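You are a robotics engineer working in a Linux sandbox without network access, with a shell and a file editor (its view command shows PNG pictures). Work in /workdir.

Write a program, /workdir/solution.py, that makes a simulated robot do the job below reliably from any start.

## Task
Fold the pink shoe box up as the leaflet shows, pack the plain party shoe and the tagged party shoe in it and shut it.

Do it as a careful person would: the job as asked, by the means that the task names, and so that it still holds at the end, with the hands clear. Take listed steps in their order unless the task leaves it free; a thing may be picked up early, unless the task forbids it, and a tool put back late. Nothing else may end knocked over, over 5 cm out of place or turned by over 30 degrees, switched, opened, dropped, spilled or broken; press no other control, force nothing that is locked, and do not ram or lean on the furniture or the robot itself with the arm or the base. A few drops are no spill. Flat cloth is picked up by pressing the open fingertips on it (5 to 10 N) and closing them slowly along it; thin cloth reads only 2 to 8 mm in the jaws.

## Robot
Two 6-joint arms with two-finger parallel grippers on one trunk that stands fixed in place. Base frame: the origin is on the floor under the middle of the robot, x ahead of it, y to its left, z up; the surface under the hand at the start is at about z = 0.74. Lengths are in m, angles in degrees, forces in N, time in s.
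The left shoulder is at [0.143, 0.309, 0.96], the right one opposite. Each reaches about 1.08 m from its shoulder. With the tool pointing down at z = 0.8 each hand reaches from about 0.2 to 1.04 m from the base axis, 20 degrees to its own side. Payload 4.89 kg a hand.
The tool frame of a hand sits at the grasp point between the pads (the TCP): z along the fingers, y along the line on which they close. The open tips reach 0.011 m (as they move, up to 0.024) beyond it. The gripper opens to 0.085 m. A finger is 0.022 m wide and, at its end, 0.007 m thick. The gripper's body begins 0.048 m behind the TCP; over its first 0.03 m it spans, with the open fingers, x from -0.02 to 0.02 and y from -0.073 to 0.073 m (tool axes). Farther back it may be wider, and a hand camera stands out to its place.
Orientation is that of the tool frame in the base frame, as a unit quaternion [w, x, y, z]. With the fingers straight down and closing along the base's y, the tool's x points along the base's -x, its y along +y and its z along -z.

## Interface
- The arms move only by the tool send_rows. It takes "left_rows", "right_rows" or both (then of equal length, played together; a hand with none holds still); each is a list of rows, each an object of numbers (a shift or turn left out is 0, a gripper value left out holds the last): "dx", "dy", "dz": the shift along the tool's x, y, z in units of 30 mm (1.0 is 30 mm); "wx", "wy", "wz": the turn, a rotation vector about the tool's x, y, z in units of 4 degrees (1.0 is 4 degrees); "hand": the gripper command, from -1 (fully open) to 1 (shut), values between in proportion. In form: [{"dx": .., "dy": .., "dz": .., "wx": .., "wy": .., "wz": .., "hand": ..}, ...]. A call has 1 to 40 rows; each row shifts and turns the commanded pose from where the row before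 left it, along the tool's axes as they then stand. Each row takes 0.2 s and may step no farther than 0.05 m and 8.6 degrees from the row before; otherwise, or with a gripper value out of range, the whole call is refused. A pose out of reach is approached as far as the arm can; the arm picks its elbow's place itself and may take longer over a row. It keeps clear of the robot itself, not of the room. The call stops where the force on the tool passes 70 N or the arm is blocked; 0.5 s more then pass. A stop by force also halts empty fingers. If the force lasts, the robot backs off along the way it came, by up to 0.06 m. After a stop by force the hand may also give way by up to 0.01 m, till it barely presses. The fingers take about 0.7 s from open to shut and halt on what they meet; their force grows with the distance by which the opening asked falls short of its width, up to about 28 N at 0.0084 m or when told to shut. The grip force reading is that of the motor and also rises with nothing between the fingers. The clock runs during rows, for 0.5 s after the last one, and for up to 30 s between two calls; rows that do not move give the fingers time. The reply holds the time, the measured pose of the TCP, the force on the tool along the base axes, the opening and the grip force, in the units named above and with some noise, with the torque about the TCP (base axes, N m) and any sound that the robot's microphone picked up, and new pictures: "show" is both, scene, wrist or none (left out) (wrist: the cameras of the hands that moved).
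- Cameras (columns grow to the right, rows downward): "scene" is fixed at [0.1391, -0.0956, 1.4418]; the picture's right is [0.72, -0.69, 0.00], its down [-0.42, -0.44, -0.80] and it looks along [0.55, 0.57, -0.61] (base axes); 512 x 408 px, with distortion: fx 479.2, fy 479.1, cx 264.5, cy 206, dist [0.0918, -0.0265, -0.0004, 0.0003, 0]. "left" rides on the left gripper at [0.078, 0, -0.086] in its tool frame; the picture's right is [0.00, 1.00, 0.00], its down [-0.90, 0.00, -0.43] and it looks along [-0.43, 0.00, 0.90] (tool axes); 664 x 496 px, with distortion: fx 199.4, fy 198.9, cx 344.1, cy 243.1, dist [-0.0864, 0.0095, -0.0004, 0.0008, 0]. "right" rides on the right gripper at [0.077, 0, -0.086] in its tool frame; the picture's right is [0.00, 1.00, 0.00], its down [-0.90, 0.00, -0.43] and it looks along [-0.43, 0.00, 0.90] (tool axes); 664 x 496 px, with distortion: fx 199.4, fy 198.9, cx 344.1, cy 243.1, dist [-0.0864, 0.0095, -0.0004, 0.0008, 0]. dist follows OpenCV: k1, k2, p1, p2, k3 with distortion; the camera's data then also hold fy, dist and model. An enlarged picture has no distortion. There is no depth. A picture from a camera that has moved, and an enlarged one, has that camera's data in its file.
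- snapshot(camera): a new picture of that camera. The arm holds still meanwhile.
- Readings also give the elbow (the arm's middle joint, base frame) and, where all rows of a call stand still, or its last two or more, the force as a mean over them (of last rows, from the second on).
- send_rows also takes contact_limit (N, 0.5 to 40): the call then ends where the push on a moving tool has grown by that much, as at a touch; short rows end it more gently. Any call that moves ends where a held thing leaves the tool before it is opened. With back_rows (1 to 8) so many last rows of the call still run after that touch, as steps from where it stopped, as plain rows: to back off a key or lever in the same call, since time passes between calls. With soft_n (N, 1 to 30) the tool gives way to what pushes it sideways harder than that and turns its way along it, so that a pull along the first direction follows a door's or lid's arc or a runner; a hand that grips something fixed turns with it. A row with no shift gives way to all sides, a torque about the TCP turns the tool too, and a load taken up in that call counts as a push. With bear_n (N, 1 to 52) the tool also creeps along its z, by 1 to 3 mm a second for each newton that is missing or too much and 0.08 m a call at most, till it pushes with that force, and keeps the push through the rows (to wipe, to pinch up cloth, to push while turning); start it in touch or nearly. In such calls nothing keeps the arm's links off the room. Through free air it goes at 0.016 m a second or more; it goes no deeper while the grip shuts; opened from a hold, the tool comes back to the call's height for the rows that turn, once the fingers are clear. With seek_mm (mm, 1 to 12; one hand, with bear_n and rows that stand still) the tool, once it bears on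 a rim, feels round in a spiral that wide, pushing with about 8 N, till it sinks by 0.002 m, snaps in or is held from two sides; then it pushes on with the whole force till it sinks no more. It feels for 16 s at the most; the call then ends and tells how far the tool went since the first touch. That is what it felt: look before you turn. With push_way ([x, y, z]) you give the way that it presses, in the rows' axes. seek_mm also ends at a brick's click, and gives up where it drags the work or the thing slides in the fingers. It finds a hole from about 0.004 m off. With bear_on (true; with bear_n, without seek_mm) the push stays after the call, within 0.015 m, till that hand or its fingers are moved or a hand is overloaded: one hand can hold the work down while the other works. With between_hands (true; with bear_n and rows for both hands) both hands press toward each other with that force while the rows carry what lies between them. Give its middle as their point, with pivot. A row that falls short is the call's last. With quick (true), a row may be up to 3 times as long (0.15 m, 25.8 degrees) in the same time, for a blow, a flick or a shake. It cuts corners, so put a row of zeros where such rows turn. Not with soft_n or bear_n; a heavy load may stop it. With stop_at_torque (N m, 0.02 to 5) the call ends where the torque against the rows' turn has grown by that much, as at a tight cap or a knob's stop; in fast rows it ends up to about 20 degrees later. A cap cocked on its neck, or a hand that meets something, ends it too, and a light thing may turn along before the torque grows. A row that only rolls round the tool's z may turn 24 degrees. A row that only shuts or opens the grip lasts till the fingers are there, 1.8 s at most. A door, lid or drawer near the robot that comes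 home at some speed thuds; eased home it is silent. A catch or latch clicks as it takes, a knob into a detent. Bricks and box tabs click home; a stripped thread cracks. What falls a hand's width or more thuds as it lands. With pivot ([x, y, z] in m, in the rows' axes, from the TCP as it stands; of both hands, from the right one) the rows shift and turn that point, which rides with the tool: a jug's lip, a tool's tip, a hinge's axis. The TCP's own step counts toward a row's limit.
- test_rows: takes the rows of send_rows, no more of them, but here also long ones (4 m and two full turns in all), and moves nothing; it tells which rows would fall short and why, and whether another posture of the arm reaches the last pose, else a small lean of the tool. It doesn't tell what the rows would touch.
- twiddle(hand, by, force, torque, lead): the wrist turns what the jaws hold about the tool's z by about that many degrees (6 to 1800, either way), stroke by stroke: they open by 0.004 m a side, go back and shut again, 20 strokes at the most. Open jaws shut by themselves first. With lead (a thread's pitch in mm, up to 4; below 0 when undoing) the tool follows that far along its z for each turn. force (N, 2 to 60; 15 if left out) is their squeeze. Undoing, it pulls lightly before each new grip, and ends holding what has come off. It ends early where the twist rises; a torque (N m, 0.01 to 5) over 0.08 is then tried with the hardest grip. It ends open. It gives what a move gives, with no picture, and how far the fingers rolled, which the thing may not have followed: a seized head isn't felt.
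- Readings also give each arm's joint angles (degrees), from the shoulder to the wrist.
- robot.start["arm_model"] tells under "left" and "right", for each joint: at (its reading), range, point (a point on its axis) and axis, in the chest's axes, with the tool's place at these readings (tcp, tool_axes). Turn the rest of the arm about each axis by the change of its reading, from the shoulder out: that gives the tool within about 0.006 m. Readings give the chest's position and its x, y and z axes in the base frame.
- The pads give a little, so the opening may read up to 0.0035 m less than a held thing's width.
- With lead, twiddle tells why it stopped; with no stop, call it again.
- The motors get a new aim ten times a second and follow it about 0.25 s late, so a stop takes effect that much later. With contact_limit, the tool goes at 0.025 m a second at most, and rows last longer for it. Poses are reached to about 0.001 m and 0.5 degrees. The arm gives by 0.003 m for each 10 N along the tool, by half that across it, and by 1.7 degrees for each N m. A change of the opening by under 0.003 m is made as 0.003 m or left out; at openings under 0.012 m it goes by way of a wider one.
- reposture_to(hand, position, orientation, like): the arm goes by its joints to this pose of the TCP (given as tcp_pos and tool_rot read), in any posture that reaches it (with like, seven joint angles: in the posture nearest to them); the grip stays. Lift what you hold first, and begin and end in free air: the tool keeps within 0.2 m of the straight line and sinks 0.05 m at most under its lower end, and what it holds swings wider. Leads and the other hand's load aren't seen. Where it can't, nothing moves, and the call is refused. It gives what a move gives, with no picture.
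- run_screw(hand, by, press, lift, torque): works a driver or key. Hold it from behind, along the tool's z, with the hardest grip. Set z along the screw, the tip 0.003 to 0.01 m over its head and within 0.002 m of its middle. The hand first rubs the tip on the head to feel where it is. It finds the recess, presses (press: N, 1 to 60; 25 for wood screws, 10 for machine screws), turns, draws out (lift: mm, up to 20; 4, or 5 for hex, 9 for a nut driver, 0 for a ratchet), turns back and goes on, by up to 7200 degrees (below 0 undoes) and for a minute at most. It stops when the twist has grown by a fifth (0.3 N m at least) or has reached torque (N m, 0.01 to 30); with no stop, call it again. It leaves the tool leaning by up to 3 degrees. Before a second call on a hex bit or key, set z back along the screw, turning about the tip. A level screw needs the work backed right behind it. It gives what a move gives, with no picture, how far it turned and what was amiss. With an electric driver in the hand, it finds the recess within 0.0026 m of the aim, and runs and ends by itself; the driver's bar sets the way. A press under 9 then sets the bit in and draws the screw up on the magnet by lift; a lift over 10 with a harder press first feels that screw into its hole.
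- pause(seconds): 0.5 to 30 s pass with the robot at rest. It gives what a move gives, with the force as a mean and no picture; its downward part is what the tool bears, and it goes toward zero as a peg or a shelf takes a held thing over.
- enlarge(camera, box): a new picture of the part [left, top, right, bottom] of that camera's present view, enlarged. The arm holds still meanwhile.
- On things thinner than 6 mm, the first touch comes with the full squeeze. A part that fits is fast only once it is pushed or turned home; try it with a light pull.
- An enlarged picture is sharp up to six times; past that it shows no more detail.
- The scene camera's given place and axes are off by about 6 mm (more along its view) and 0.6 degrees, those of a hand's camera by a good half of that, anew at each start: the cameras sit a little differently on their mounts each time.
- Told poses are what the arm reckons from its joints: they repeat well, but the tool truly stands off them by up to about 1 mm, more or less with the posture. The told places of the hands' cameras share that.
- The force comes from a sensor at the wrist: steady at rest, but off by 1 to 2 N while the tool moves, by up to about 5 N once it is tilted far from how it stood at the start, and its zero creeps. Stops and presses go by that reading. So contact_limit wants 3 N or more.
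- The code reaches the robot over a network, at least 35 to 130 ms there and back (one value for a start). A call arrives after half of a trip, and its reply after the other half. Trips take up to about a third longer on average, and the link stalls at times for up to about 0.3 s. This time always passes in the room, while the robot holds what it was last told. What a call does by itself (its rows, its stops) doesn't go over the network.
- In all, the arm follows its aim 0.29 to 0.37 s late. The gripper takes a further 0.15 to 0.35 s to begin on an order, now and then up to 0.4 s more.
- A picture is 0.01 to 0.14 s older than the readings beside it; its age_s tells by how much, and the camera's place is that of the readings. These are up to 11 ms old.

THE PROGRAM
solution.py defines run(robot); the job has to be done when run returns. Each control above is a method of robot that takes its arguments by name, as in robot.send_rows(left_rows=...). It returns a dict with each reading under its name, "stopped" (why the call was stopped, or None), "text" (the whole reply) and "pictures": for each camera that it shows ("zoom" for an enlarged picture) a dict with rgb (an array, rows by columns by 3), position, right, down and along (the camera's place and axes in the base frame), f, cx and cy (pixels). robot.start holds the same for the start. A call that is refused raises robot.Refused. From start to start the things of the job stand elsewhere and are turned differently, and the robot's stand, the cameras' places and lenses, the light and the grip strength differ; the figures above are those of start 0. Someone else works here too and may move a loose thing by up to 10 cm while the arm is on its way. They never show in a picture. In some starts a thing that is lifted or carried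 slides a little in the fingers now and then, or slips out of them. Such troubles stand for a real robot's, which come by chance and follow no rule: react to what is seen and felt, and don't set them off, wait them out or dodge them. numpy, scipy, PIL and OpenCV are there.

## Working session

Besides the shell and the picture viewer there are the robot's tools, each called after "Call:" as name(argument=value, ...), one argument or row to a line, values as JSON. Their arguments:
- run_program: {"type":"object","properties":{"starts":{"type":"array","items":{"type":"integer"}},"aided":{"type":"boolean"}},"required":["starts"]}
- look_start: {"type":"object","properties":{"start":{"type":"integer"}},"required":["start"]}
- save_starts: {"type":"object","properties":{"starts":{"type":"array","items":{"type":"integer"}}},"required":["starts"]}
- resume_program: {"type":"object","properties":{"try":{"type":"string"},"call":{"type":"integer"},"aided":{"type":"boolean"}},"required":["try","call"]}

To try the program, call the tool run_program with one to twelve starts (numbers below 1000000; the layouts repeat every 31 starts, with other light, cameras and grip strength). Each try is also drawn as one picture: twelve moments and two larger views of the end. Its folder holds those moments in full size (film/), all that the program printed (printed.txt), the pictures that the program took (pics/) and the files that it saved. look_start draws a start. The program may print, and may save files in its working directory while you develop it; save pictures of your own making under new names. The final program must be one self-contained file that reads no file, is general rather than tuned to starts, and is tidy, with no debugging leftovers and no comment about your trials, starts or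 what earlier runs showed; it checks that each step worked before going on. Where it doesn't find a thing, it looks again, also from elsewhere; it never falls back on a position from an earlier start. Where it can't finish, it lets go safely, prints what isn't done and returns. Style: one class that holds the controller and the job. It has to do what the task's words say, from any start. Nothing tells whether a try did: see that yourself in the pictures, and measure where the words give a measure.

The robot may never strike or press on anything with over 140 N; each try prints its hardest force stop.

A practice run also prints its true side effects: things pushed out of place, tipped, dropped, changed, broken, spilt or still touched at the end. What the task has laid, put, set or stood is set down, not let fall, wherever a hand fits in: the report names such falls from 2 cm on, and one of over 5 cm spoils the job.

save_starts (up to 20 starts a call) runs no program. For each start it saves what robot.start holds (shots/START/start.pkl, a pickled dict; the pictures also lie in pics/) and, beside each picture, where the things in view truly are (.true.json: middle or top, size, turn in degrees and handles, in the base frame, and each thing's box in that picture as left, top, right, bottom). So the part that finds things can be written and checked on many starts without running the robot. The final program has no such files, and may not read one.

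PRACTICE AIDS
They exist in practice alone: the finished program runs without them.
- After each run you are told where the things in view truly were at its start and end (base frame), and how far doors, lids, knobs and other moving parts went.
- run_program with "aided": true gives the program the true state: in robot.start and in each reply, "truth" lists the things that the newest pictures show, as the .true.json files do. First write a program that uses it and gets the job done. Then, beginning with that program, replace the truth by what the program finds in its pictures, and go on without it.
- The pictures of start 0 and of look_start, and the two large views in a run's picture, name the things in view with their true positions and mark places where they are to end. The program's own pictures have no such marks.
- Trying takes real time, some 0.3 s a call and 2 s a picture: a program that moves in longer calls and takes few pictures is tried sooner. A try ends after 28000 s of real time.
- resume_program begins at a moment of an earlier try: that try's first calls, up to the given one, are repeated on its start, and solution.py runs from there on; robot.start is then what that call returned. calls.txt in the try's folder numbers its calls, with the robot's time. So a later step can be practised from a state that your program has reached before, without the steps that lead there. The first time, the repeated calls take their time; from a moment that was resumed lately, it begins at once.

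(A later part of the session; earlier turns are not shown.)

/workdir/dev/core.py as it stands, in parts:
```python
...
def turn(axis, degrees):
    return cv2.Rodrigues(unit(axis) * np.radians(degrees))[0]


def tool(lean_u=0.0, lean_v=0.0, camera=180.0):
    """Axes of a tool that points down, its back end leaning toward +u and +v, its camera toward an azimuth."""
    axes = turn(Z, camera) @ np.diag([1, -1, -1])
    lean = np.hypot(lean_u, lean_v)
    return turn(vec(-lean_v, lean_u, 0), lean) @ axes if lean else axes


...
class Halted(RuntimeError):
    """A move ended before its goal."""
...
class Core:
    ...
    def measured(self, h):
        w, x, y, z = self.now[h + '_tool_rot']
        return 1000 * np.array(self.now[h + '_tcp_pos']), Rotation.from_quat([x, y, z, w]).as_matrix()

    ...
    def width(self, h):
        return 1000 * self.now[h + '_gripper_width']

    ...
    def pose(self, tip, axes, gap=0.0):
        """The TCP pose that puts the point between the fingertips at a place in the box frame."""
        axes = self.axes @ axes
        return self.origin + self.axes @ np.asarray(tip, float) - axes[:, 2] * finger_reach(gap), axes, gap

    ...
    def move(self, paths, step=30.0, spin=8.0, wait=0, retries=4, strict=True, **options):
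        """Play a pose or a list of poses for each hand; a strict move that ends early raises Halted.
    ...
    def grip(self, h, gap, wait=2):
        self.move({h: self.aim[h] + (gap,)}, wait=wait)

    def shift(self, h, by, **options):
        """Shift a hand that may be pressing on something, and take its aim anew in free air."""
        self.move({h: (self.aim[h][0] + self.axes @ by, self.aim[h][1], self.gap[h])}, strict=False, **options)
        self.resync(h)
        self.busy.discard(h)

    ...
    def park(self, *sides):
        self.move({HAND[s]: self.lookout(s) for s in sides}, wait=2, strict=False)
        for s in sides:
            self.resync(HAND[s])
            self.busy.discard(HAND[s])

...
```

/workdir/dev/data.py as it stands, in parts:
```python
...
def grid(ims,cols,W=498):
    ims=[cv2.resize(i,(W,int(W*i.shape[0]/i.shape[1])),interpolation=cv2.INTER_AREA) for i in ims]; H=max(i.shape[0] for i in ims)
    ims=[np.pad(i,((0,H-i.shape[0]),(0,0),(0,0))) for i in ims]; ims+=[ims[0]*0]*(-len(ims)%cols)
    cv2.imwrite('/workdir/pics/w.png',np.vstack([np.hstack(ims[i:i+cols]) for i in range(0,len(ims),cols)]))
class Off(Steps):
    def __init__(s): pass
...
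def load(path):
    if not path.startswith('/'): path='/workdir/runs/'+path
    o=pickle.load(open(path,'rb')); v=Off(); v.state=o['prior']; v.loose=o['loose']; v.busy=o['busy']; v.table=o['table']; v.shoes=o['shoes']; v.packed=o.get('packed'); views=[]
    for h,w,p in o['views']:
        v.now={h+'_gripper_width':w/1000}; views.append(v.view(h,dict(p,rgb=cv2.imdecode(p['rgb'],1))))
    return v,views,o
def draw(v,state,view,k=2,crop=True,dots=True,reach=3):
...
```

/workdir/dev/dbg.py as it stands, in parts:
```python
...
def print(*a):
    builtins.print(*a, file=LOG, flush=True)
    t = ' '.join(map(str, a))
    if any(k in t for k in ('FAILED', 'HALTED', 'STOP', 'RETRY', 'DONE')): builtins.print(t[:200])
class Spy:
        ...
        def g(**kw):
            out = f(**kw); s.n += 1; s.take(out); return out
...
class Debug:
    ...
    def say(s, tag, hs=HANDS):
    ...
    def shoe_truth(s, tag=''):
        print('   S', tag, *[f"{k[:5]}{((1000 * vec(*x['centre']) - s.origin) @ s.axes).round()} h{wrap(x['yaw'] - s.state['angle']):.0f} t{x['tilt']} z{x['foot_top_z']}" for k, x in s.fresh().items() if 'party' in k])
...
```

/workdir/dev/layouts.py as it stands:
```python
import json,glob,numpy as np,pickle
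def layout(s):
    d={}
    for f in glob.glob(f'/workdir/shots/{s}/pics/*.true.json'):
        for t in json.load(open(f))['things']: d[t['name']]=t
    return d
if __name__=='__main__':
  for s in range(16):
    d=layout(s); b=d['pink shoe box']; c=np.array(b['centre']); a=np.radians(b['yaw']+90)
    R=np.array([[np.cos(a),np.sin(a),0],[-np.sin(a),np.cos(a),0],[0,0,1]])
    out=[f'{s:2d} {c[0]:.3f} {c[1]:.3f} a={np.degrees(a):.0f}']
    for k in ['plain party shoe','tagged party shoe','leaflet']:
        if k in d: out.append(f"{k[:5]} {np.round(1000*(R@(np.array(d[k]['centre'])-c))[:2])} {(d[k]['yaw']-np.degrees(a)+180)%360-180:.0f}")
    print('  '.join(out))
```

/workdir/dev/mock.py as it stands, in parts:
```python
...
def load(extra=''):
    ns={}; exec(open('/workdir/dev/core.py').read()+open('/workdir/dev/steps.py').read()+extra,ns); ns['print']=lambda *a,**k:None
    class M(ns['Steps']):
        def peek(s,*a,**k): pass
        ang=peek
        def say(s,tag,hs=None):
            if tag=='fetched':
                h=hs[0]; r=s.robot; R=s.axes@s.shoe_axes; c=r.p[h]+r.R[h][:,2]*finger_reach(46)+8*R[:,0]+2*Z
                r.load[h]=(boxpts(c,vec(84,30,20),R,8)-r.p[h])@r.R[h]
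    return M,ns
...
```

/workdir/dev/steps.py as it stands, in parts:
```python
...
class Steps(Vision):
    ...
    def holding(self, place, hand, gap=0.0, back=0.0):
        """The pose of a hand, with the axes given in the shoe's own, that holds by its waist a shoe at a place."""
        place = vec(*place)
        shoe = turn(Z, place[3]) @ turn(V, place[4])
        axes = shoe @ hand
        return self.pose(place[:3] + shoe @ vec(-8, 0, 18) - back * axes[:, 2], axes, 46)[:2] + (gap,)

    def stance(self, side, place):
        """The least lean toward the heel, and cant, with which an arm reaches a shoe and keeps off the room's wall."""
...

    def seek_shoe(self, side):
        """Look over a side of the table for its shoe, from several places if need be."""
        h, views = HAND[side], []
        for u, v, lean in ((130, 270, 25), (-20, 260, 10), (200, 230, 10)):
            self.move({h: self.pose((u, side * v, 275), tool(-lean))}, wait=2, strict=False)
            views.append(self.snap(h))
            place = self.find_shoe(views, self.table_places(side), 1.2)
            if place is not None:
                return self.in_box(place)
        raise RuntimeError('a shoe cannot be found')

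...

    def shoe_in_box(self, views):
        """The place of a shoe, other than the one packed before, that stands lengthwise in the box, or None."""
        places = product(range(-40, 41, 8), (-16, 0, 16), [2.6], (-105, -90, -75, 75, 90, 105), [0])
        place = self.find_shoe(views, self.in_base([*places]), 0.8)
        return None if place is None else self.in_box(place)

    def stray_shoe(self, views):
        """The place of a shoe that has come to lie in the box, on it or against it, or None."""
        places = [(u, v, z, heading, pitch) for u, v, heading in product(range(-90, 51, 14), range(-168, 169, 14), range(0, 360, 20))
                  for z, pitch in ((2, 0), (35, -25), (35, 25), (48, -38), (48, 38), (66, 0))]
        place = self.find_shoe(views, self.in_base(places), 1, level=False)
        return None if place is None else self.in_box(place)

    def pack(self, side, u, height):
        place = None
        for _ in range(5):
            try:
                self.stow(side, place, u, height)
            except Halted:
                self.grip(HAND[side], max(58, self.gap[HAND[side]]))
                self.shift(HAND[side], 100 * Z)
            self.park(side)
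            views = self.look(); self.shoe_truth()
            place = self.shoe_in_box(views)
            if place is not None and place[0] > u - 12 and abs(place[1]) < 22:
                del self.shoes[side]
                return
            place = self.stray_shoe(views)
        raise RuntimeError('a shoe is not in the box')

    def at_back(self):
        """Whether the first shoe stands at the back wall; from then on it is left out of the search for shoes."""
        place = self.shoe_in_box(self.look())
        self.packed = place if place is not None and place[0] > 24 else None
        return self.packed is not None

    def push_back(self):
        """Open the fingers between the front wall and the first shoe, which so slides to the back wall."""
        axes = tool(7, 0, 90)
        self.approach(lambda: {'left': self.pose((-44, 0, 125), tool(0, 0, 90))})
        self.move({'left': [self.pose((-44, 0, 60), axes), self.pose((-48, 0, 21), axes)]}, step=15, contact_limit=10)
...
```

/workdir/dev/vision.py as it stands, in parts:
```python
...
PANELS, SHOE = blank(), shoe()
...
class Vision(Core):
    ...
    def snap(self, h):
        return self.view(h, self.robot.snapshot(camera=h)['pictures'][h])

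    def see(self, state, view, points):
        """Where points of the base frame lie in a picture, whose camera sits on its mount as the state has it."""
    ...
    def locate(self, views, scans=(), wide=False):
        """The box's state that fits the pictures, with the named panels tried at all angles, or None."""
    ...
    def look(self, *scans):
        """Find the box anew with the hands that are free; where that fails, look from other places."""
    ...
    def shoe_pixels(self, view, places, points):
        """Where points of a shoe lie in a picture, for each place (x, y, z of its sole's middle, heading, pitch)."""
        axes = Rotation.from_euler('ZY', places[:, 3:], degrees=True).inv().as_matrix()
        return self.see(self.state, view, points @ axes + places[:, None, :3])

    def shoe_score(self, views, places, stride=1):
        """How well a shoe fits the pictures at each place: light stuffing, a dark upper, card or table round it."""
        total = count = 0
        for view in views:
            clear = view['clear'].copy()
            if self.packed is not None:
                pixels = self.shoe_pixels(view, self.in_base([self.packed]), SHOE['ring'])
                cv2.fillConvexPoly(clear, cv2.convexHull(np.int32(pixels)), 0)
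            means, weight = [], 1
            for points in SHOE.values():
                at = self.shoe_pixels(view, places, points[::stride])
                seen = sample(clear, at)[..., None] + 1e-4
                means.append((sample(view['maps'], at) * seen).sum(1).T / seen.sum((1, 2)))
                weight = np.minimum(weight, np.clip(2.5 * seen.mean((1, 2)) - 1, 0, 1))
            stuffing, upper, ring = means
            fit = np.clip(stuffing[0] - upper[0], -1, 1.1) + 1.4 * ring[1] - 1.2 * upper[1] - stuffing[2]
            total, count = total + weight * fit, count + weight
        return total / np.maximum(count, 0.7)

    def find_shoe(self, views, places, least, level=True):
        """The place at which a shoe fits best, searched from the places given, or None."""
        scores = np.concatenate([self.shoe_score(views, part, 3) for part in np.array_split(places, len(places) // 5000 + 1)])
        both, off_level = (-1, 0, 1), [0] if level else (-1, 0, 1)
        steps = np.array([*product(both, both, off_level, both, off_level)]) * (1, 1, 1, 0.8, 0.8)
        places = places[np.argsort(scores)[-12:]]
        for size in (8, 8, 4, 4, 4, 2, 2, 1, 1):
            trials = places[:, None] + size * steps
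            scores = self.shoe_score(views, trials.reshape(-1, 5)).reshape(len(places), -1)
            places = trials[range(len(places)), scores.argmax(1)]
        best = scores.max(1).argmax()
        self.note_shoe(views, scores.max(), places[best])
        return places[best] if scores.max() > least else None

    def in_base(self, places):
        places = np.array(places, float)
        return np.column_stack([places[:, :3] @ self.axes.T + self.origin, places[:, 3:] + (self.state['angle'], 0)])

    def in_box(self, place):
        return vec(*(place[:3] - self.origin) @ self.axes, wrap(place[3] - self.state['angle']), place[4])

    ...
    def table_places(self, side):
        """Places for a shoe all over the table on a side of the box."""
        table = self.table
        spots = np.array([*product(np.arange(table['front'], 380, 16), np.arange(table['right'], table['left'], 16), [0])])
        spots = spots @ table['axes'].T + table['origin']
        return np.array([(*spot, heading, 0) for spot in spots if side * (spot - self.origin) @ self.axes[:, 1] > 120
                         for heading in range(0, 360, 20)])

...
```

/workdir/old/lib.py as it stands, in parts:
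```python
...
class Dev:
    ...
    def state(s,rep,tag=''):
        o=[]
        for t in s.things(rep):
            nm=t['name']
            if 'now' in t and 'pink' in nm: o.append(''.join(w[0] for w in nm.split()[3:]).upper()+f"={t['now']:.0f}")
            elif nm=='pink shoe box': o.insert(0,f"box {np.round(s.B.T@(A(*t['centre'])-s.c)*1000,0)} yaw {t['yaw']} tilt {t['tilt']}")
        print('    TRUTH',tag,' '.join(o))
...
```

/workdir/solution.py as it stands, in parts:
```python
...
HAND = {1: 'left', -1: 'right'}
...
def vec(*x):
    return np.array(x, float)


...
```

```bash
cd /workdir; cat dev/dbg.py; cat dev/mk.py; cat dev/t14.py; cat dev/data.py; cat dev/st.py
```

```text
#END
import pickle
np.set_printoptions(precision=1, suppress=True, linewidth=220)
SHORT = {'front wall': 'front', 'back wall': 'back', 'lid': 'lid', 'tuck flap': 'tuck'}
for _h in HANDS:
    SHORT.update({f'{_h} {a}': f'{_h} {b}' for a, b in (('front ear',) * 2, ('back ear',) * 2, ('lid wing', 'wing'), ('outer wall', 'outer'), ('wall top', 'top'), ('inner wall', 'inner'))})
def abbr(n): return ''.join(w[0] for w in n.split()).upper()
import builtins
LOG = open('log.txt', 'w')
def print(*a):
    builtins.print(*a, file=LOG, flush=True)
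    t = ' '.join(map(str, a))
    if any(k in t for k in ('FAILED', 'HALTED', 'STOP', 'RETRY', 'DONE')): builtins.print(t[:200])
class Spy:
    def __init__(s, robot): s.r = robot; s.start = robot.start; s.n = 0; s.Refused = robot.Refused; s.truth = {}; s.take(robot.start)
    def take(s, rep):
        t = rep.get('truth') or []
        for x in (t['things'] if isinstance(t, dict) else t): s.truth[x['name']] = dict(x, n=s.n)
    def __getattr__(s, k):
        f = getattr(s.r, k)
        def g(**kw):
            out = f(**kw); s.n += 1; s.take(out); return out
        return g
class Debug:
    verbose = False; angs = False
    def fresh(s): return {k: t for k, t in s.robot.truth.items() if t['n'] >= s.robot.n - 1}
    def true_state(s):
        out = {}
        for k, t in s.fresh().items():
            if k == 'pink shoe box': out.update(x=1000 * t['centre'][0], y=1000 * t['centre'][1], angle=t['yaw'] + 90)
            elif k[14:] in SHORT and 'now' in t: out[SHORT[k[14:]]] = t['now']
        return out
    def view(s, h, picture):
        v = super().view(h, picture); v['raw'] = picture; v['width'] = s.width(h); return v
    def keep(s, views, **kw):
        raw = [(v['hand'], v.get('width', 85), dict(v['raw'], rgb=cv2.imencode('.png', v['raw']['rgb'])[1])) for v in views]
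        pickle.dump(dict(views=raw, prior=s.state, loose=s.loose, busy=s.busy, table=s.table, shoes=s.shoes, packed=s.packed, truth=s.true_state(), things=s.fresh(), **kw), open(f"{'s' if 'place' in kw else 'b'}_{s.robot.n:03d}.pkl", 'wb'))
    def note(s, views, scans, state, counts):
        t = s.true_state(); out = f'[{s.robot.n}] look {counts[:, 0].sum()}/{counts[:, 1].sum()} min{(counts[:, 0] / (counts[:, 1] + 1)).min():.2f}'
        out += f" d{s.axes.T[:2, :2] @ vec(state['x'] - s.state['x'], state['y'] - s.state['y'])}"
        if 'x' in t: out += f" ERR{s.axes.T[:2, :2] @ vec(state['x'] - t['x'], state['y'] - t['y'])} {state['angle'] - t['angle']:.1f}"
        out += ''.join(f" {abbr(k)}={state[k]:.0f}" + (f'({t[k]:.0f})' if k in t else '') for k in sorted(s.loose | set(scans)) if k in scans or abs(state[k] - t.get(k, state[k])) > 8)
        print(' '.join(out.split())); s.keep(views, scans=scans, state=state)
    def note_shoe(s, views, score, place):
        out = f'[{s.robot.n}] shoe {score:.2f} {s.in_box(place)}'
        for k, t in s.fresh().items():
            e = turn(Z, t['yaw']).T @ (place[:3] + turn(Z, place[3]) @ turn(V, place[4]) @ (20 * Z) - 1000 * vec(*t['centre'])) if 'party shoe' in k else None
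            if e is not None and np.abs(e).max() < 50: out += f" ERR{k[:5]}{e} {wrap(place[3] - t['yaw']):.0f} t{t['tilt']}"
        print(' '.join(out.split())); s.keep(views, place=place)
    def move(s, paths, *a, tag='', **kw):
        n = s.clicks
        if s.table:
            for h, ps in paths.items():
                side = 1 if h == 'left' else -1; worst = (999,)
                for p, R, _ in ps if isinstance(ps, list) else [ps]:
                    W = p - 242 * R[:, 2]; x, y, _ = W - vec(60, 420 * side, 0)
                    o = turn(Z, np.degrees(np.arctan2(y, x) + side * np.arcsin(134 / np.hypot(x, y)))) @ V
                    w = (W + 100 * unit(np.cross(o, R[:, 2])) + 127 * side * o - s.table['origin']) @ s.table['axes']
                    beyond = s.table['right'] - w[1]
                    c = s.table['left'] - w[1] if side > 0 else min(max(60 - beyond, w[2] - 64, s.table['front'] + 270 - w[0]), max(240 - beyond, w[2] - 156, s.table['front'] + 270 - w[0]))
                    worst = min(worst, (round(c), tuple(w.round().tolist())))
                if worst[0] < (70 if side > 0 else 90): print(f'[{s.robot.n}] NEAR {h}', *worst)
        try: super().move(paths, *a, **kw)
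        except Halted:
            s.say('HALTED'); raise
        if s.clicks > n: tag += ' CLICK'
        if tag or ((s.now['stopped'] or 'short by' in s.now['text']) and 'contact_limit' not in kw) or s.verbose: s.say(tag, paths)
    def say(s, tag, hs=HANDS):
        out = f"[{s.robot.n}] {tag}"
        for h in hs:
            if s.tip(h)[2] > 260: continue
            e = s.axes.T @ (s.measured(h)[0] - s.aim[h][0])
            out += f" |{h[0]} {s.tip(h).round()} F{s.force(h).round()} w{s.width(h):.1f}" + (f" err{e.round()}" if np.abs(e).max() > 2.5 else '')
        if s.now['stopped']: out += ' STOP ' + str(s.now['stopped'])[8:230]
        for l in s.now['text'].split('\n'):
            if 'sound' in l or 'heard' in l or 'short' in l or 'reach' in l: out += ' ## ' + l[:150]
        print(' '.join(out.replace('. ', ' ').replace('.]', ']').split()))
    def ang(s, tag=''):
        if not s.angs: return
        s.robot.snapshot(camera='scene'); t = s.true_state(); out = ''
        if 'x' in t: out = f"box{s.axes.T[:2, :2] @ vec(t['x'] - s.state['x'], t['y'] - s.state['y'])} {t['angle'] - s.state['angle']:.0f}"
        print('   T', tag, out, ' '.join(f'{abbr(k)}={v:.0f}' for k, v in sorted(t.items()) if k not in PLACE and abs(v - s.state[k]) > 2.5))
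    def achieve(s, step, done, failure):
        def check():
            ok = done()
            if not ok: print(f'[{s.robot.n}] RETRY', failure)
            return ok
        super().achieve(step, check, failure)
    def shoe_truth(s, tag=''):
        print('   S', tag, *[f"{k[:5]}{((1000 * vec(*x['centre']) - s.origin) @ s.axes).round()} h{wrap(x['yaw'] - s.state['angle']):.0f} t{x['tilt']} z{x['foot_top_z']}" for k, x in s.fresh().items() if 'party' in k])
    def heights(s):
        if not s.angs: return
        s.robot.snapshot(camera='scene'); t = s.fresh()
        print('   H', *[f"{abbr(k[14:]) or 'base'}{((1000 * vec(*x['centre']) - s.origin) @ s.axes).round()}{x.get('now', '')}" for k, x in t.items() if k[14:] in ('', 'tuck flap', 'lid', 'right lid wing', 'front wall', 'back wall', 'left inner wall') and 'pink' in k], f'w{s.width("left"):.1f}')
    def mark(s, tag):
        print(f'=== {tag} [{s.robot.n}] t={s.now["clock"]:.0f}')
        pickle.dump(dict(state=s.state, loose=s.loose, busy=s.busy, table=s.table, shoes=s.shoes, packed=s.packed), open(f'm_{tag}.pkl', 'wb'))
"""mk.py [RUN MARK] <<body : builds a dev solution.py"""
import sys,pickle,re
def parts():
    top=cls=''
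    for f in ('core','vision','steps'):
        a,b=open(f'/workdir/dev/{f}.py').read().split('#CLASS\n'); top+=a.replace('#TOP\n',''); cls+=b+'\n\n'
    return top,cls
def source(): return ''.join(parts())
if __name__=='__main__':
    import numpy as np
    s=source()+open('/workdir/dev/dbg.py').read()+'class J(Debug, Steps): pass\ndef run(robot):\n    d = J(Spy(robot))\n'
    if len(sys.argv)>2:
        s+=f"    d.__dict__.update(pickle.loads({open(f'/workdir/runs/{sys.argv[1]}/m_{sys.argv[2]}.pkl','rb').read()!r}))\n"
    body=sys.stdin.read() or "for step in 'calibrate walls right_side left_side shoes_in shut'.split():\n    getattr(d, step)(); d.mark(step)\nprint('DONE')\n"
    s+='    try:\n'+''.join('        '+l+'\n' for l in body.splitlines())+'    except RuntimeError as e:\n        print("FAILED", e); d.mark("failed")\n'
    open('/workdir/solution.py','w').write(s); compile(s,'s','exec')
from data import *
import time
def err(v,o,place):
    out=''
    for k,t in o['things'].items():
        if 'party' in k:
            e=turn(Z,t['yaw']).T@(place[:3]+turn(Z,place[3])@turn(V,place[4])@(20*Z)-1000*vec(*t['centre']))
            if np.abs(e).max()<45: out+=f" {k[:5]}{e} {wrap(place[3]-t['yaw']):.0f} t{t['tilt']}"
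    return out
if __name__=='__main__':
  for run in sys.argv[1:]:
    for f in sorted(glob.glob(f'/workdir/runs/{run}/s_*.pkl')):
        v,views,o=load(f)
        if len(views)!=2 or views[0]['hand']==views[1]['hand']: continue
        T={k[:5]:(vec(*((1000*vec(*t['centre'])-20*Z-v.origin)@v.axes),t['yaw']-v.state['angle'],0)) for k,t in o['things'].items() if 'party' in k}
        if 'plain' in T and T['plain'][0]>24 and abs(T['plain'][1])<30 and 'tagge' in T and abs(T['tagge'][1])<260: v.packed=T['plain']
        t0=time.time(); v.shoe_in_box(views); a=f"{v.score:.2f}{v.in_box(v.got)}{err(v,o,v.got)}"; v.stray_shoe(views)
        print(f[14:-4],'P' if v.packed is not None else '-',a,f"| {v.score:.2f}{v.in_box(v.got)}{err(v,o,v.got)} {time.time()-t0:.0f}s")
import sys,pickle,glob; sys.path.insert(0,'/workdir/dev')
import numpy as np, cv2
from mk import source
from layouts import layout
NS={}; exec(source(),NS); globals().update({k:v for k,v in NS.items() if not k.startswith('__')})
np.set_printoptions(precision=1, suppress=True, linewidth=220)
def start(s): return pickle.load(open(f'/workdir/shots/{s}/start.pkl','rb'))
def grid(ims,cols,W=498):
    ims=[cv2.resize(i,(W,int(W*i.shape[0]/i.shape[1])),interpolation=cv2.INTER_AREA) for i in ims]; H=max(i.shape[0] for i in ims)
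    ims=[np.pad(i,((0,H-i.shape[0]),(0,0),(0,0))) for i in ims]; ims+=[ims[0]*0]*(-len(ims)%cols)
    cv2.imwrite('/workdir/pics/w.png',np.vstack([np.hstack(ims[i:i+cols]) for i in range(0,len(ims),cols)]))
class Off(Steps):
    def __init__(s): pass
    def note(s,views,scans,state,counts): s.got=state; s.counts=counts
    def note_shoe(s,views,score,place): s.got=place; s.score=score
def load(path):
    if not path.startswith('/'): path='/workdir/runs/'+path
    o=pickle.load(open(path,'rb')); v=Off(); v.state=o['prior']; v.loose=o['loose']; v.busy=o['busy']; v.table=o['table']; v.shoes=o['shoes']; v.packed=o.get('packed'); views=[]
    for h,w,p in o['views']:
        v.now={h+'_gripper_width':w/1000}; views.append(v.view(h,dict(p,rgb=cv2.imdecode(p['rgb'],1))))
    return v,views,o
def draw(v,state,view,k=2,crop=True,dots=True,reach=3):
    im=cv2.resize(np.ascontiguousarray(view['rgb'][:,:,::-1]),None,fx=k,fy=k,interpolation=cv2.INTER_CUBIC)
    P,N,_=v.shape(state); px=v.faces(state,view,P,N)
    if dots:
        for p in px: cv2.circle(im,tuple(np.int32(((p+.5)*k-.5)*4)),3,(255,255,0),-1,shift=2)
        for p in v.match(state,view,reach)[1]: cv2.circle(im,tuple(np.int32(((p+.5)*k-.5)*4)),5,(0,255,0),-1,shift=2)
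    if crop:
        lo=np.clip(px.min(0)-15,0,None); hi=np.minimum(px.max(0)+15,(664,400)); lo,hi=np.int32(lo*k),np.int32(hi*k); im=im[lo[1]:hi[1],lo[0]:hi[0]]
    return im
def abbr(n): return ''.join(w[0] for w in n.split()).upper()
"st.py RUN FILE : make a mark 'x' from a saved look"
import pickle,sys
o=pickle.load(open(f'/workdir/runs/{sys.argv[1]}/{sys.argv[2]}.pkl','rb'))
pickle.dump(dict(state=o.get('state',o['prior']),loose=o['loose'],busy=o['busy'],table=o['table'],shoes=o['shoes'],packed=o.get('packed')),open(f'/workdir/runs/{sys.argv[1]}/m_x.pkl','wb'))
```

```bash
cd /workdir/dev; ls ../runs/064_start15/s_*; ls ../runs | tail -30; cat show.py; python3 - <<'EOF'
from data import *
v,views,o=load('064_start15/s_245.pkl')
print(o['things'].keys())
for k,t in o['things'].items():
    if 'party' in k: print(k,t)
ims=[draw(v,v.state,w,k=3,dots=False) for w in views]
grid(ims,2,700)
EOF
```

```text
../runs/064_start15/s_017.pkl
../runs/064_start15/s_203.pkl
../runs/064_start15/s_205.pkl
../runs/064_start15/s_216.pkl
../runs/064_start15/s_226.pkl
../runs/064_start15/s_228.pkl
../runs/064_start15/s_230.pkl
../runs/064_start15/s_232.pkl
../runs/064_start15/s_234.pkl
../runs/064_start15/s_245.pkl
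../runs/064_start15/s_247.pkl
../runs/064_start15/s_249.pkl
../runs/064_start15/s_251.pkl
../runs/064_start15/s_253.pkl
../runs/064_start15/s_255.pkl
../runs/064_start15/s_257.pkl
../runs/064_start15/s_270.pkl
../runs/064_start15/s_272.pkl
../runs/064_start15/s_274.pkl
../runs/064_start15/s_276.pkl
../runs/064_start15/s_278.pkl
../runs/064_start15/s_285.pkl
../runs/064_start15/s_291.pkl
048_start5
049_start10
050_start10
051_start10
052_start10
053_start10
054_start10
055_start10
056_start10
057_start1
057_start2
057_start3
057_start4
058_start3
059_start3
060_start2
061_start2
062_start2
063_start3
063_start5
063_start6
063_start7
064_start11
064_start12
064_start13
064_start14
064_start15
064_start36
064_start8
064_start9
"show.py PKL... : raw and overlay"
from data import *
ims=[]; mode=[a for a in sys.argv[1:] if a in('raw','truth','got','prior')] or ['raw','got']
for f in [a for a in sys.argv[1:] if a.endswith('pkl')]:
    v,views,o=load(f)
    for m in mode:
        st={'raw':o.get('state',v.state),'got':o.get('state',v.state),'prior':v.state,'truth':{**o.get('state',v.state),**o['truth']}}[m]
        ims+=[draw(v,st,w,3,dots=m!='raw') for w in views[:2]]
grid(ims,2,700)
dict_keys(['pink shoe box', 'plain party shoe', 'pink shoe box inside', 'tagged party shoe', 'pink shoe box left front ear', 'pink shoe box front wall', 'pink shoe box right lid wing', 'pink shoe box left outer wall', 'pink shoe box left wall top', 'pink shoe box left inner wall', 'pink shoe box right wall top', 'pink shoe box right outer wall', 'pink shoe box left back ear', 'pink shoe box lid', 'pink shoe box left lid wing', 'pink shoe box tuck flap'])
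plain party shoe {'name': 'plain party shoe', 'centre': [0.727, 0.076, 0.763], 'size': [0.167, 0.06, 0.04], 'yaw': -116.0, 'tilt': 0, 'foot_top_z': [0.743, 0.783], 'n': 245}
tagged party shoe {'name': 'tagged party shoe', 'centre': [0.634, 0.063, 0.803], 'size': [0.167, 0.06, 0.04], 'yaw': 45.0, 'tilt': 30, 'foot_top_z': [0.742, 0.864], 'n': 245}
```

View /workdir/pics/w.png

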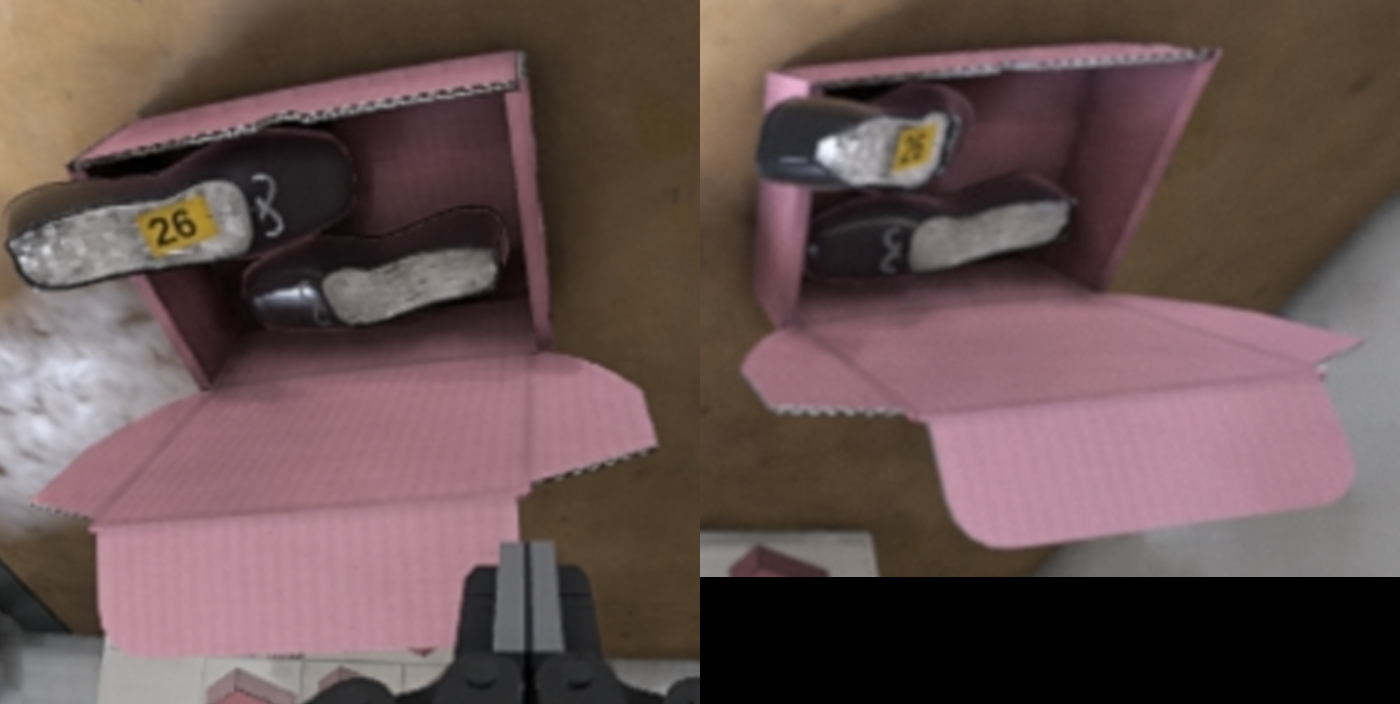

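```bash
cd /workdir/dev; cat > t15.py <<'EOF'
from data import *
import time
v,views,o=load('064_start15/s_245.pkl')
T={k[:5]:(vec(*((1000*vec(*t['centre'])-20*Z-v.origin)@v.axes),t['yaw']-v.state['angle'],0)) for k,t in o['things'].items() if 'party' in k}
print(T)
v.packed=T['plain']
p=T['tagge'].copy(); p[4]=30
R=turn(Z,p[3])@turn(V,30); p[:3]+=20*Z-R@(20*Z); print(p)
for w in ([views[0]],[views[1]],views): print(v.shoe_score(w,v.in_base([p])))
v.find_shoe(views,v.in_base([p]),0,level=False); print(v.score,v.in_box(v.got)); g=v.got
for w in ([views[0]],[views[1]],views): print(v.shoe_score(w,g[None]))
v.stray_shoe(views); print(v.score,v.in_box(v.got)); f=v.got
for w in ([views[0]],[views[1]],views): print(v.shoe_score(w,f[None]))
ims=[]
for pl in (g,f):
  for w in views:
    im=cv2.resize(np.ascontiguousarray(w['rgb'][:,:,::-1]),None,fx=3,fy=3,interpolation=cv2.INTER_CUBIC)
    for c,P in zip(((0,255,0),(0,0,255),(255,255,0)),SHOE.values()):
        for q in v.shoe_pixels(w,pl[None],P)[0]: cv2.circle(im,tuple(np.int32((q+.5)*3)),2,c,-1)
    c=np.int32(v.see(v.state,w,v.origin+40*Z)*3); ims.append(im[max(0,c[1]-230):c[1]+230,max(0,c[0]-450):c[0]+350])
grid(ims,2,700)
EOF
python3 t15.py
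```

```text
{'plain': array([ 33.3,   5.4,   3. , -81.9,   0. ]), 'tagge': array([-36.4, -57.5,  43. ,  79.1,   0. ])}
[-38.3 -67.4  45.7  79.1  30. ]
[1.3]
[0.8]
[1.]
1.2007444 [-35.2 -70.1  46.7  80.7  29.2]
[1.4]
[1.]
[1.2]
1.3317816 [  29.7 -119.6   77.   107.2    8. ]
[1.3]
[0.]
[1.3]
```

View /workdir/pics/w.png

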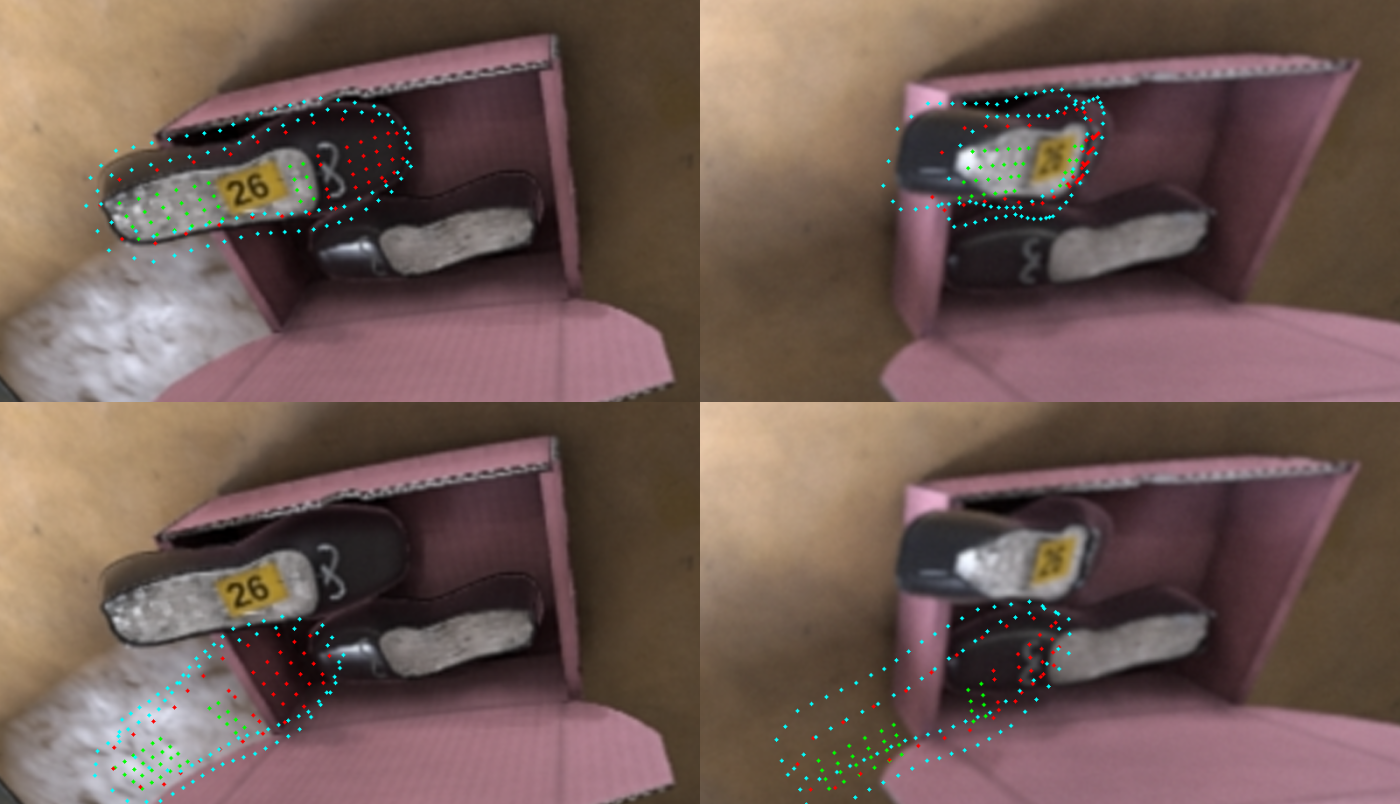

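```bash
cd /workdir/dev; python3 - <<'EOF'
import re
s=open('vision.py').read()
s=s.replace('''    def shoe_score(self, views, places, stride=1):
        """How well a shoe fits the pictures at each place: light stuffing, a dark upper, card or table round it."""''','''    def shoe_score(self, views, places, quorum, stride=1):
        """How well a shoe fits the pictures at each place: light stuffing, a dark upper, card or table round it.

        A place that is in view in fewer pictures than the quorum scores less.
        """''')
s=s.replace("return total / np.maximum(count, 0.7)","return total / np.maximum(count, quorum)")
s=s.replace('''        scores = np.concatenate([self.shoe_score(views, part, 3) for part in np.array_split(places, len(places) // 5000 + 1)])
        both, off_level = (-1, 0, 1), [0] if level else (-1, 0, 1)
''','''        both = (-1, 0, 1)
        quorum, off_level = (0.7, [0]) if level else (0.75 * len(views), both)
        scores = np.concatenate([self.shoe_score(views, part, quorum, 3) for part in np.array_split(places, len(places) // 5000 + 1)])
''')
s=s.replace("scores = self.shoe_score(views, trials.reshape(-1, 5)).reshape","scores = self.shoe_score(views, trials.reshape(-1, 5), quorum).reshape")
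open('vision.py','w').write(s)
s=open('steps.py').read()
s=s.replace('''        """The place of a shoe that has come to lie in the box, on it or against it, or None."""
''','''        """The place of a shoe that has come to lie in the box, on it or against it, or None."""
        for side, h in HAND.items():
            self.move({h: self.pose((-45, side * 50, 215), tool(-20))}, wait=2, strict=False)
            views = views + [self.snap(h)]
            self.park(side)
''')
s=s.replace("place = self.find_shoe(views, self.in_base(places), 1, level=False)","place = self.find_shoe(views, self.in_base(places), 0.9, level=False)")
open('steps.py','w').write(s)
s=open('data.py').read()
s=s.replace("    def __init__(s): pass\n","    def __init__(s): pass\n    def move(s,*a,**k): pass\n    def park(s,*a): pass\n")
open('data.py','w').write(s)
s=open('t14.py').read()
s=s.replace("v.stray_shoe(views)","v.snap=lambda h:views[h=='right']; v.stray_shoe(views)")
open('t14.py','w').write(s)
EOF
time python3 t14.py 064_start15 064_start11 063_start6 064_start13
```

```text
064_start15/s_216 - 1.20[ -3.4   1.4   2.6 -90.8   0. ] plain[ 0.2  3.3 -0.4] -2 t0 | 1.33[  -3.4  -17.3   -1.  -101.6  -26.4] plain[10.3  4.8 -6.1] -13 t0 2s
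064_start15/s_226 - 1.26[ 34.5   4.5   2.6 -85.2   0. ] plain[ 0.3  0.1 -0.4] -4 t0 | 1.38[ 24.3  -6.9  27.  -85.6  -2.6] plain[  9.1 -11.6  24. ] -4 t0 2s
064_start15/s_245 P 0.38[-35.4 -37.    2.6  92.2   0. ] tagge[ 20.3   2.9 -40.4] 13 t30 | 1.20[-34.8 -70.6  47.   80.8  29.8] tagge[-2.5 -3.7  1.4] 2 t30 2s
064_start15/s_270 - 1.31[ 18.1 -28.9   2.6 -75.8   0. ] plain[32.8  1.4 -0.4] 2 t0 | 1.40[ 15.8   4.1  23.  -72.8  -7.2] plain[-2.4  6.1 19.8] 5 t0 2s
064_start15/s_285 - 0.51[  31.3   37.9    2.6 -106.6    0. ] | 0.91[-61.8 162.6   3.   45.6 -27.2] 2s
064_start15/s_291 - 0.74[ 52.4 -51.9   2.6 -75.6   0. ] | 0.79[-99.2  88.9  59.  155.2 -16.8] 2s
064_start11/s_214 - -0.09[ 17.5 -49.    2.6 -56.6   0. ] | 1.12[ 60.4 175.4  40.   67.2  39.6] 2s
064_start11/s_229 - 1.36[ -4.5  -0.6   2.6 -93.2   0. ] plain[-2.7  3.9 -0.4] -2 t0 | 1.36[ -4.6  -2.3   2.  -94.4  -3.2] plain[-2.   3.8 -1. ] -3 t0 2s
064_start11/s_239 - 1.32[ 36.    1.3   2.6 -90.2   0. ] plain[-1.9  0.3 -0.4] -4 t0 | 1.35[ 27.4 -13.3  21.  -94.4  -9.8] plain[ 8.8 -8.7 17.7] -8 t0 2s
064_start11/s_254 P 1.29[-25.7  -0.9   2.6  89.8   0. ] tagge[-1.7 -5.8 -0.4] 1 t0 | 1.30[-27.    1.6   5.   91.2  -4.8] tagge[-0.9 -4.4  1.9] 2 t0 2s
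063_start6/s_221 - 1.68[ -6.8  -0.1   2.6 -91.6   0. ] plain[ 3.4  0.2 -0.4] -3 t0 | 1.72[ -4.5  -3.8  -3.  -94.4  -7.2] plain[ 4.6  2.7 -6.2] -5 t0 2s
063_start6/s_231 P 0.00[  32.6  -46.1    2.6 -125.     0. ] | 0.82[  60.5 -163.7   47.   -51.2   39.6] 2s
063_start6/s_244 P 0.00[  33.2  -46.9    2.6 -122.6    0. ] | 0.96[  66.  -170.8   39.   -56.8   36.4] 2s
063_start6/s_259 P 1.48[-31.   -1.9   2.6  89.    0. ] tagge[-1.4  1.1 -0.4] -1 t0 | 1.49[-30.9  -4.    2.   88.    3.2] tagge[-2.4  1.1 -1. ] -2 t0 2s
064_start13/s_215 - 1.34[ -7.8  -0.6   2.6 -89.2   0. ] plain[-1.7  1.1 -0.4] -2 t0 | 1.44[-10.5  -9.1  12.  -92.   -9. ] plain[ 3.5 -1.8  8.8] -5 t0 2s
064_start13/s_225 - 1.37[ 33.4   1.4   2.6 -85.2   0. ] plain[-0.8 -0.9 -0.4] -4 t0 | 1.37[ 33.3   1.3   4.  -85.6  -1.6] plain[-1.2 -1.   1. ] -4 t0 2s
064_start13/s_240 P 1.35[-29.6  -4.3   2.6  86.6   0. ] tagge[-1.7  0.5 -0.4] -4 t0 | 1.39[-29.9  -4.3   7.   85.6   0. ] tagge[-1.7  0.7  4. ] -5 t0 2s
real	0m35.538s
user	0m36.891s
sys	0m0.558s
```

```bash
cd /workdir/dev; python3 - <<'EOF'
s=open('steps.py').read()
a=s.index("    def seek_shoe(self, side):"); b=s.index("    def at_back(self):")
new='''    def shoe_in_box(self, views):
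        """The place of a shoe, other than the one packed before, that stands lengthwise in the box, or None."""
        places = product(range(-40, 41, 8), (-16, 0, 16), [2.6], (-105, -90, -75, 75, 90, 105), [0])
        place = self.find_shoe(views, self.in_base([*places]), 0.8)
        return None if place is None else self.in_box(place)

    def seek_shoe(self, side):
        """Look for a shoe on its side of the table, from several places if need be, and last in, on and against the box."""
        h, views = HAND[side], []
        for u, v, lean in ((130, 270, 25), (-20, 260, 10), (200, 230, 10)):
            self.move({h: self.pose((u, side * v, 275), tool(-lean))}, wait=2, strict=False)
            views.append(self.snap(h))
            place = self.find_shoe(views, self.table_places(side), 1.2)
            if place is not None:
                return self.in_box(place)
        self.park(side)
        views = self.look()
        for side, h in HAND.items():
            self.move({h: self.pose((-45, side * 50, 215), tool(-20))}, wait=2, strict=False)
            views.append(self.snap(h))
            self.park(side)
        places = [(u, v, z, heading, pitch) for u, v, heading in product(range(-90, 51, 14), range(-168, 169, 14), range(0, 360, 20))
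                  for z, pitch in ((2, 0), (35, -25), (35, 25), (48, -38), (48, 38), (66, 0))]
        place = self.find_shoe(views, self.in_base(places), 0.9, level=False)
        if place is None:
            raise RuntimeError('a shoe cannot be found')
        return self.in_box(place)

    def hover_over(self, side, place):
        """Hover over a shoe, one on the table until it is seen where it was expected; returns its place and the stance."""
        for _ in range(4):
            lean, cant = self.stance(side, place); print('stance', lean, cant)
            self.move({HAND[side]: self.holding(place + (0, 0, 50, 0, 0), tool(-lean, -cant), 80, 60)}, wait=2)
            if place[2]:
                return place, lean, cant
            near = [place * (1, 1, 0, 0, 0) + (u, v, 0, heading, 0)
                    for u, v, heading in product(range(-120, 121, 15), range(-120, 121, 15), range(0, 360, 20))]
            seen = self.find_shoe([self.snap(HAND[side])], self.in_base(near), 1.3)
            if seen is not None and np.abs(self.in_box(seen) - place).max() < 15:
                return self.in_box(seen), lean, cant
            place = self.seek_shoe(side) if seen is None else self.in_box(seen)
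        raise Halted('a shoe is not where it was seen')

    def set_down(self, h, place, hand):
        """Lower the shoe by feel; tells whether it came all the way."""
        pose = self.holding(place, hand)
        self.move({h: pose}, step=8, wait=1, retries=0, strict=False, contact_limit=6); self.say('down', [h])
        return self.measured(h)[0][2] < pose[0][2] + 10

    def stow(self, side, place, u, height):
        """Grip a shoe and carry it round the lid's wing, across the side wall and down into the box."""
        place, lean, cant = self.hover_over(side, place)
        h, gap, heading = HAND[side], 56 if place[2] else 80, -90 * side
        hand, canted = tool(-lean), tool(-lean, -cant)
        self.move({h: self.holding(place, canted, gap, 45)}, wait=3 * (gap < 80))
        self.move({h: self.holding(place, canted, gap)}, step=8, contact_limit=10)
        self.move({h: self.holding(place, canted)}, wait=4); self.say('fetched', [h])
        if not 30 < self.width(h) < 54:
            raise Halted('a shoe is not gripped')
        way = [(40, side * 255, 12, 0, 0), (-25, side * 235, 40, 0, 0), (-35, side * 190, 84, heading / 3, 0),
               (-30, side * 100, 84, heading, 0), (min(u, -12), 0, 84, heading, 0)]
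        at_box = abs(place[1]) < 170 and place[0] < 70
        self.move({h: self.holding(place + (0, 0, 84 if at_box else 12, 0, 0), canted)}, retries=0)
        self.carry(h, [self.holding(step, hand) for step in way[4 * at_box:]])
        self.state = self.locate([self.snap(HAND[-side])]) or self.state
        self.move({h: self.holding((u, 0, 72, heading, 0), hand)}, wait=1, retries=0)
        place = vec(u, 0, 2.6 + height, heading, 0)
        if not self.set_down(h, place, hand):
            self.move({h: [self.holding(step, hand) for step in way[::-1]]}, step=20, retries=0)
            place = way[0] - vec(0, 0, 14, 0, 0)
            self.set_down(h, place, hand)
        self.grip(h, 54, 3)
        self.move({h: [self.holding(place + (0, 0, 42, 0, 0), hand, 54), self.holding(place + (-10, 0, 88, 0, 0), hand, 54)]}, step=15)

    def carry(self, h, path):
        self.move({h: path}, step=20, wait=2, retries=0)

    def pack(self, side, u, height):
        place = None
        for _ in range(5):
            try:
                self.stow(side, self.seek_shoe(side) if place is None else place, u, height)
            except Halted:
                self.grip(HAND[side], max(56, self.gap[HAND[side]]))
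                self.shift(HAND[side], 100 * Z)
            self.park(side)
            place = self.shoe_in_box(self.look()); self.shoe_truth()
            if place is not None and place[0] > u - 12 and abs(place[1]) < 22:
                del self.shoes[side]
                return
        raise RuntimeError('a shoe is not in the box')

'''
s=s[:a]+new+s[b:]
open('steps.py','w').write(s)
EOF
cd ..; python3 dev/mk.py </dev/null; grep -n "in_box(place)\|in_box(seen)" dev/steps.py | head; python3 - <<'EOF'
import sys; sys.path.insert(0,'/workdir/dev')
from data import *
v,views,o=load('064_start11/s_229.pkl')
p=v.in_base([(100,200,0,30,0)])[0]; print(repr(v.in_box(p)[2]))
p=v.table_places(1)[0]; print(repr(v.in_box(p)[2]))
EOF
```

```text
332:        return None if place is None else self.in_box(place)
342:                return self.in_box(place)
354:        return self.in_box(place)
366:            if seen is not None and np.abs(self.in_box(seen) - place).max() < 15:
367:                return self.in_box(seen), lean, cant
368:            place = self.seek_shoe(side) if seen is None else self.in_box(seen)
np.float64(0.0)
np.float64(0.0)
```

```bash
cd /workdir; sed -i 's/            if place\[2\]:$/            if place[2] > 1:/; s/56 if place\[2\] else 80/56 if place[2] > 1 else 80/' dev/steps.py; python3 dev/mk.py </dev/null; grep -n "place\[2\]" dev/steps.py
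```

```text
361:            if place[2] > 1:
380:        h, gap, heading = HAND[side], 56 if place[2] > 1 else 80, -90 * side
```

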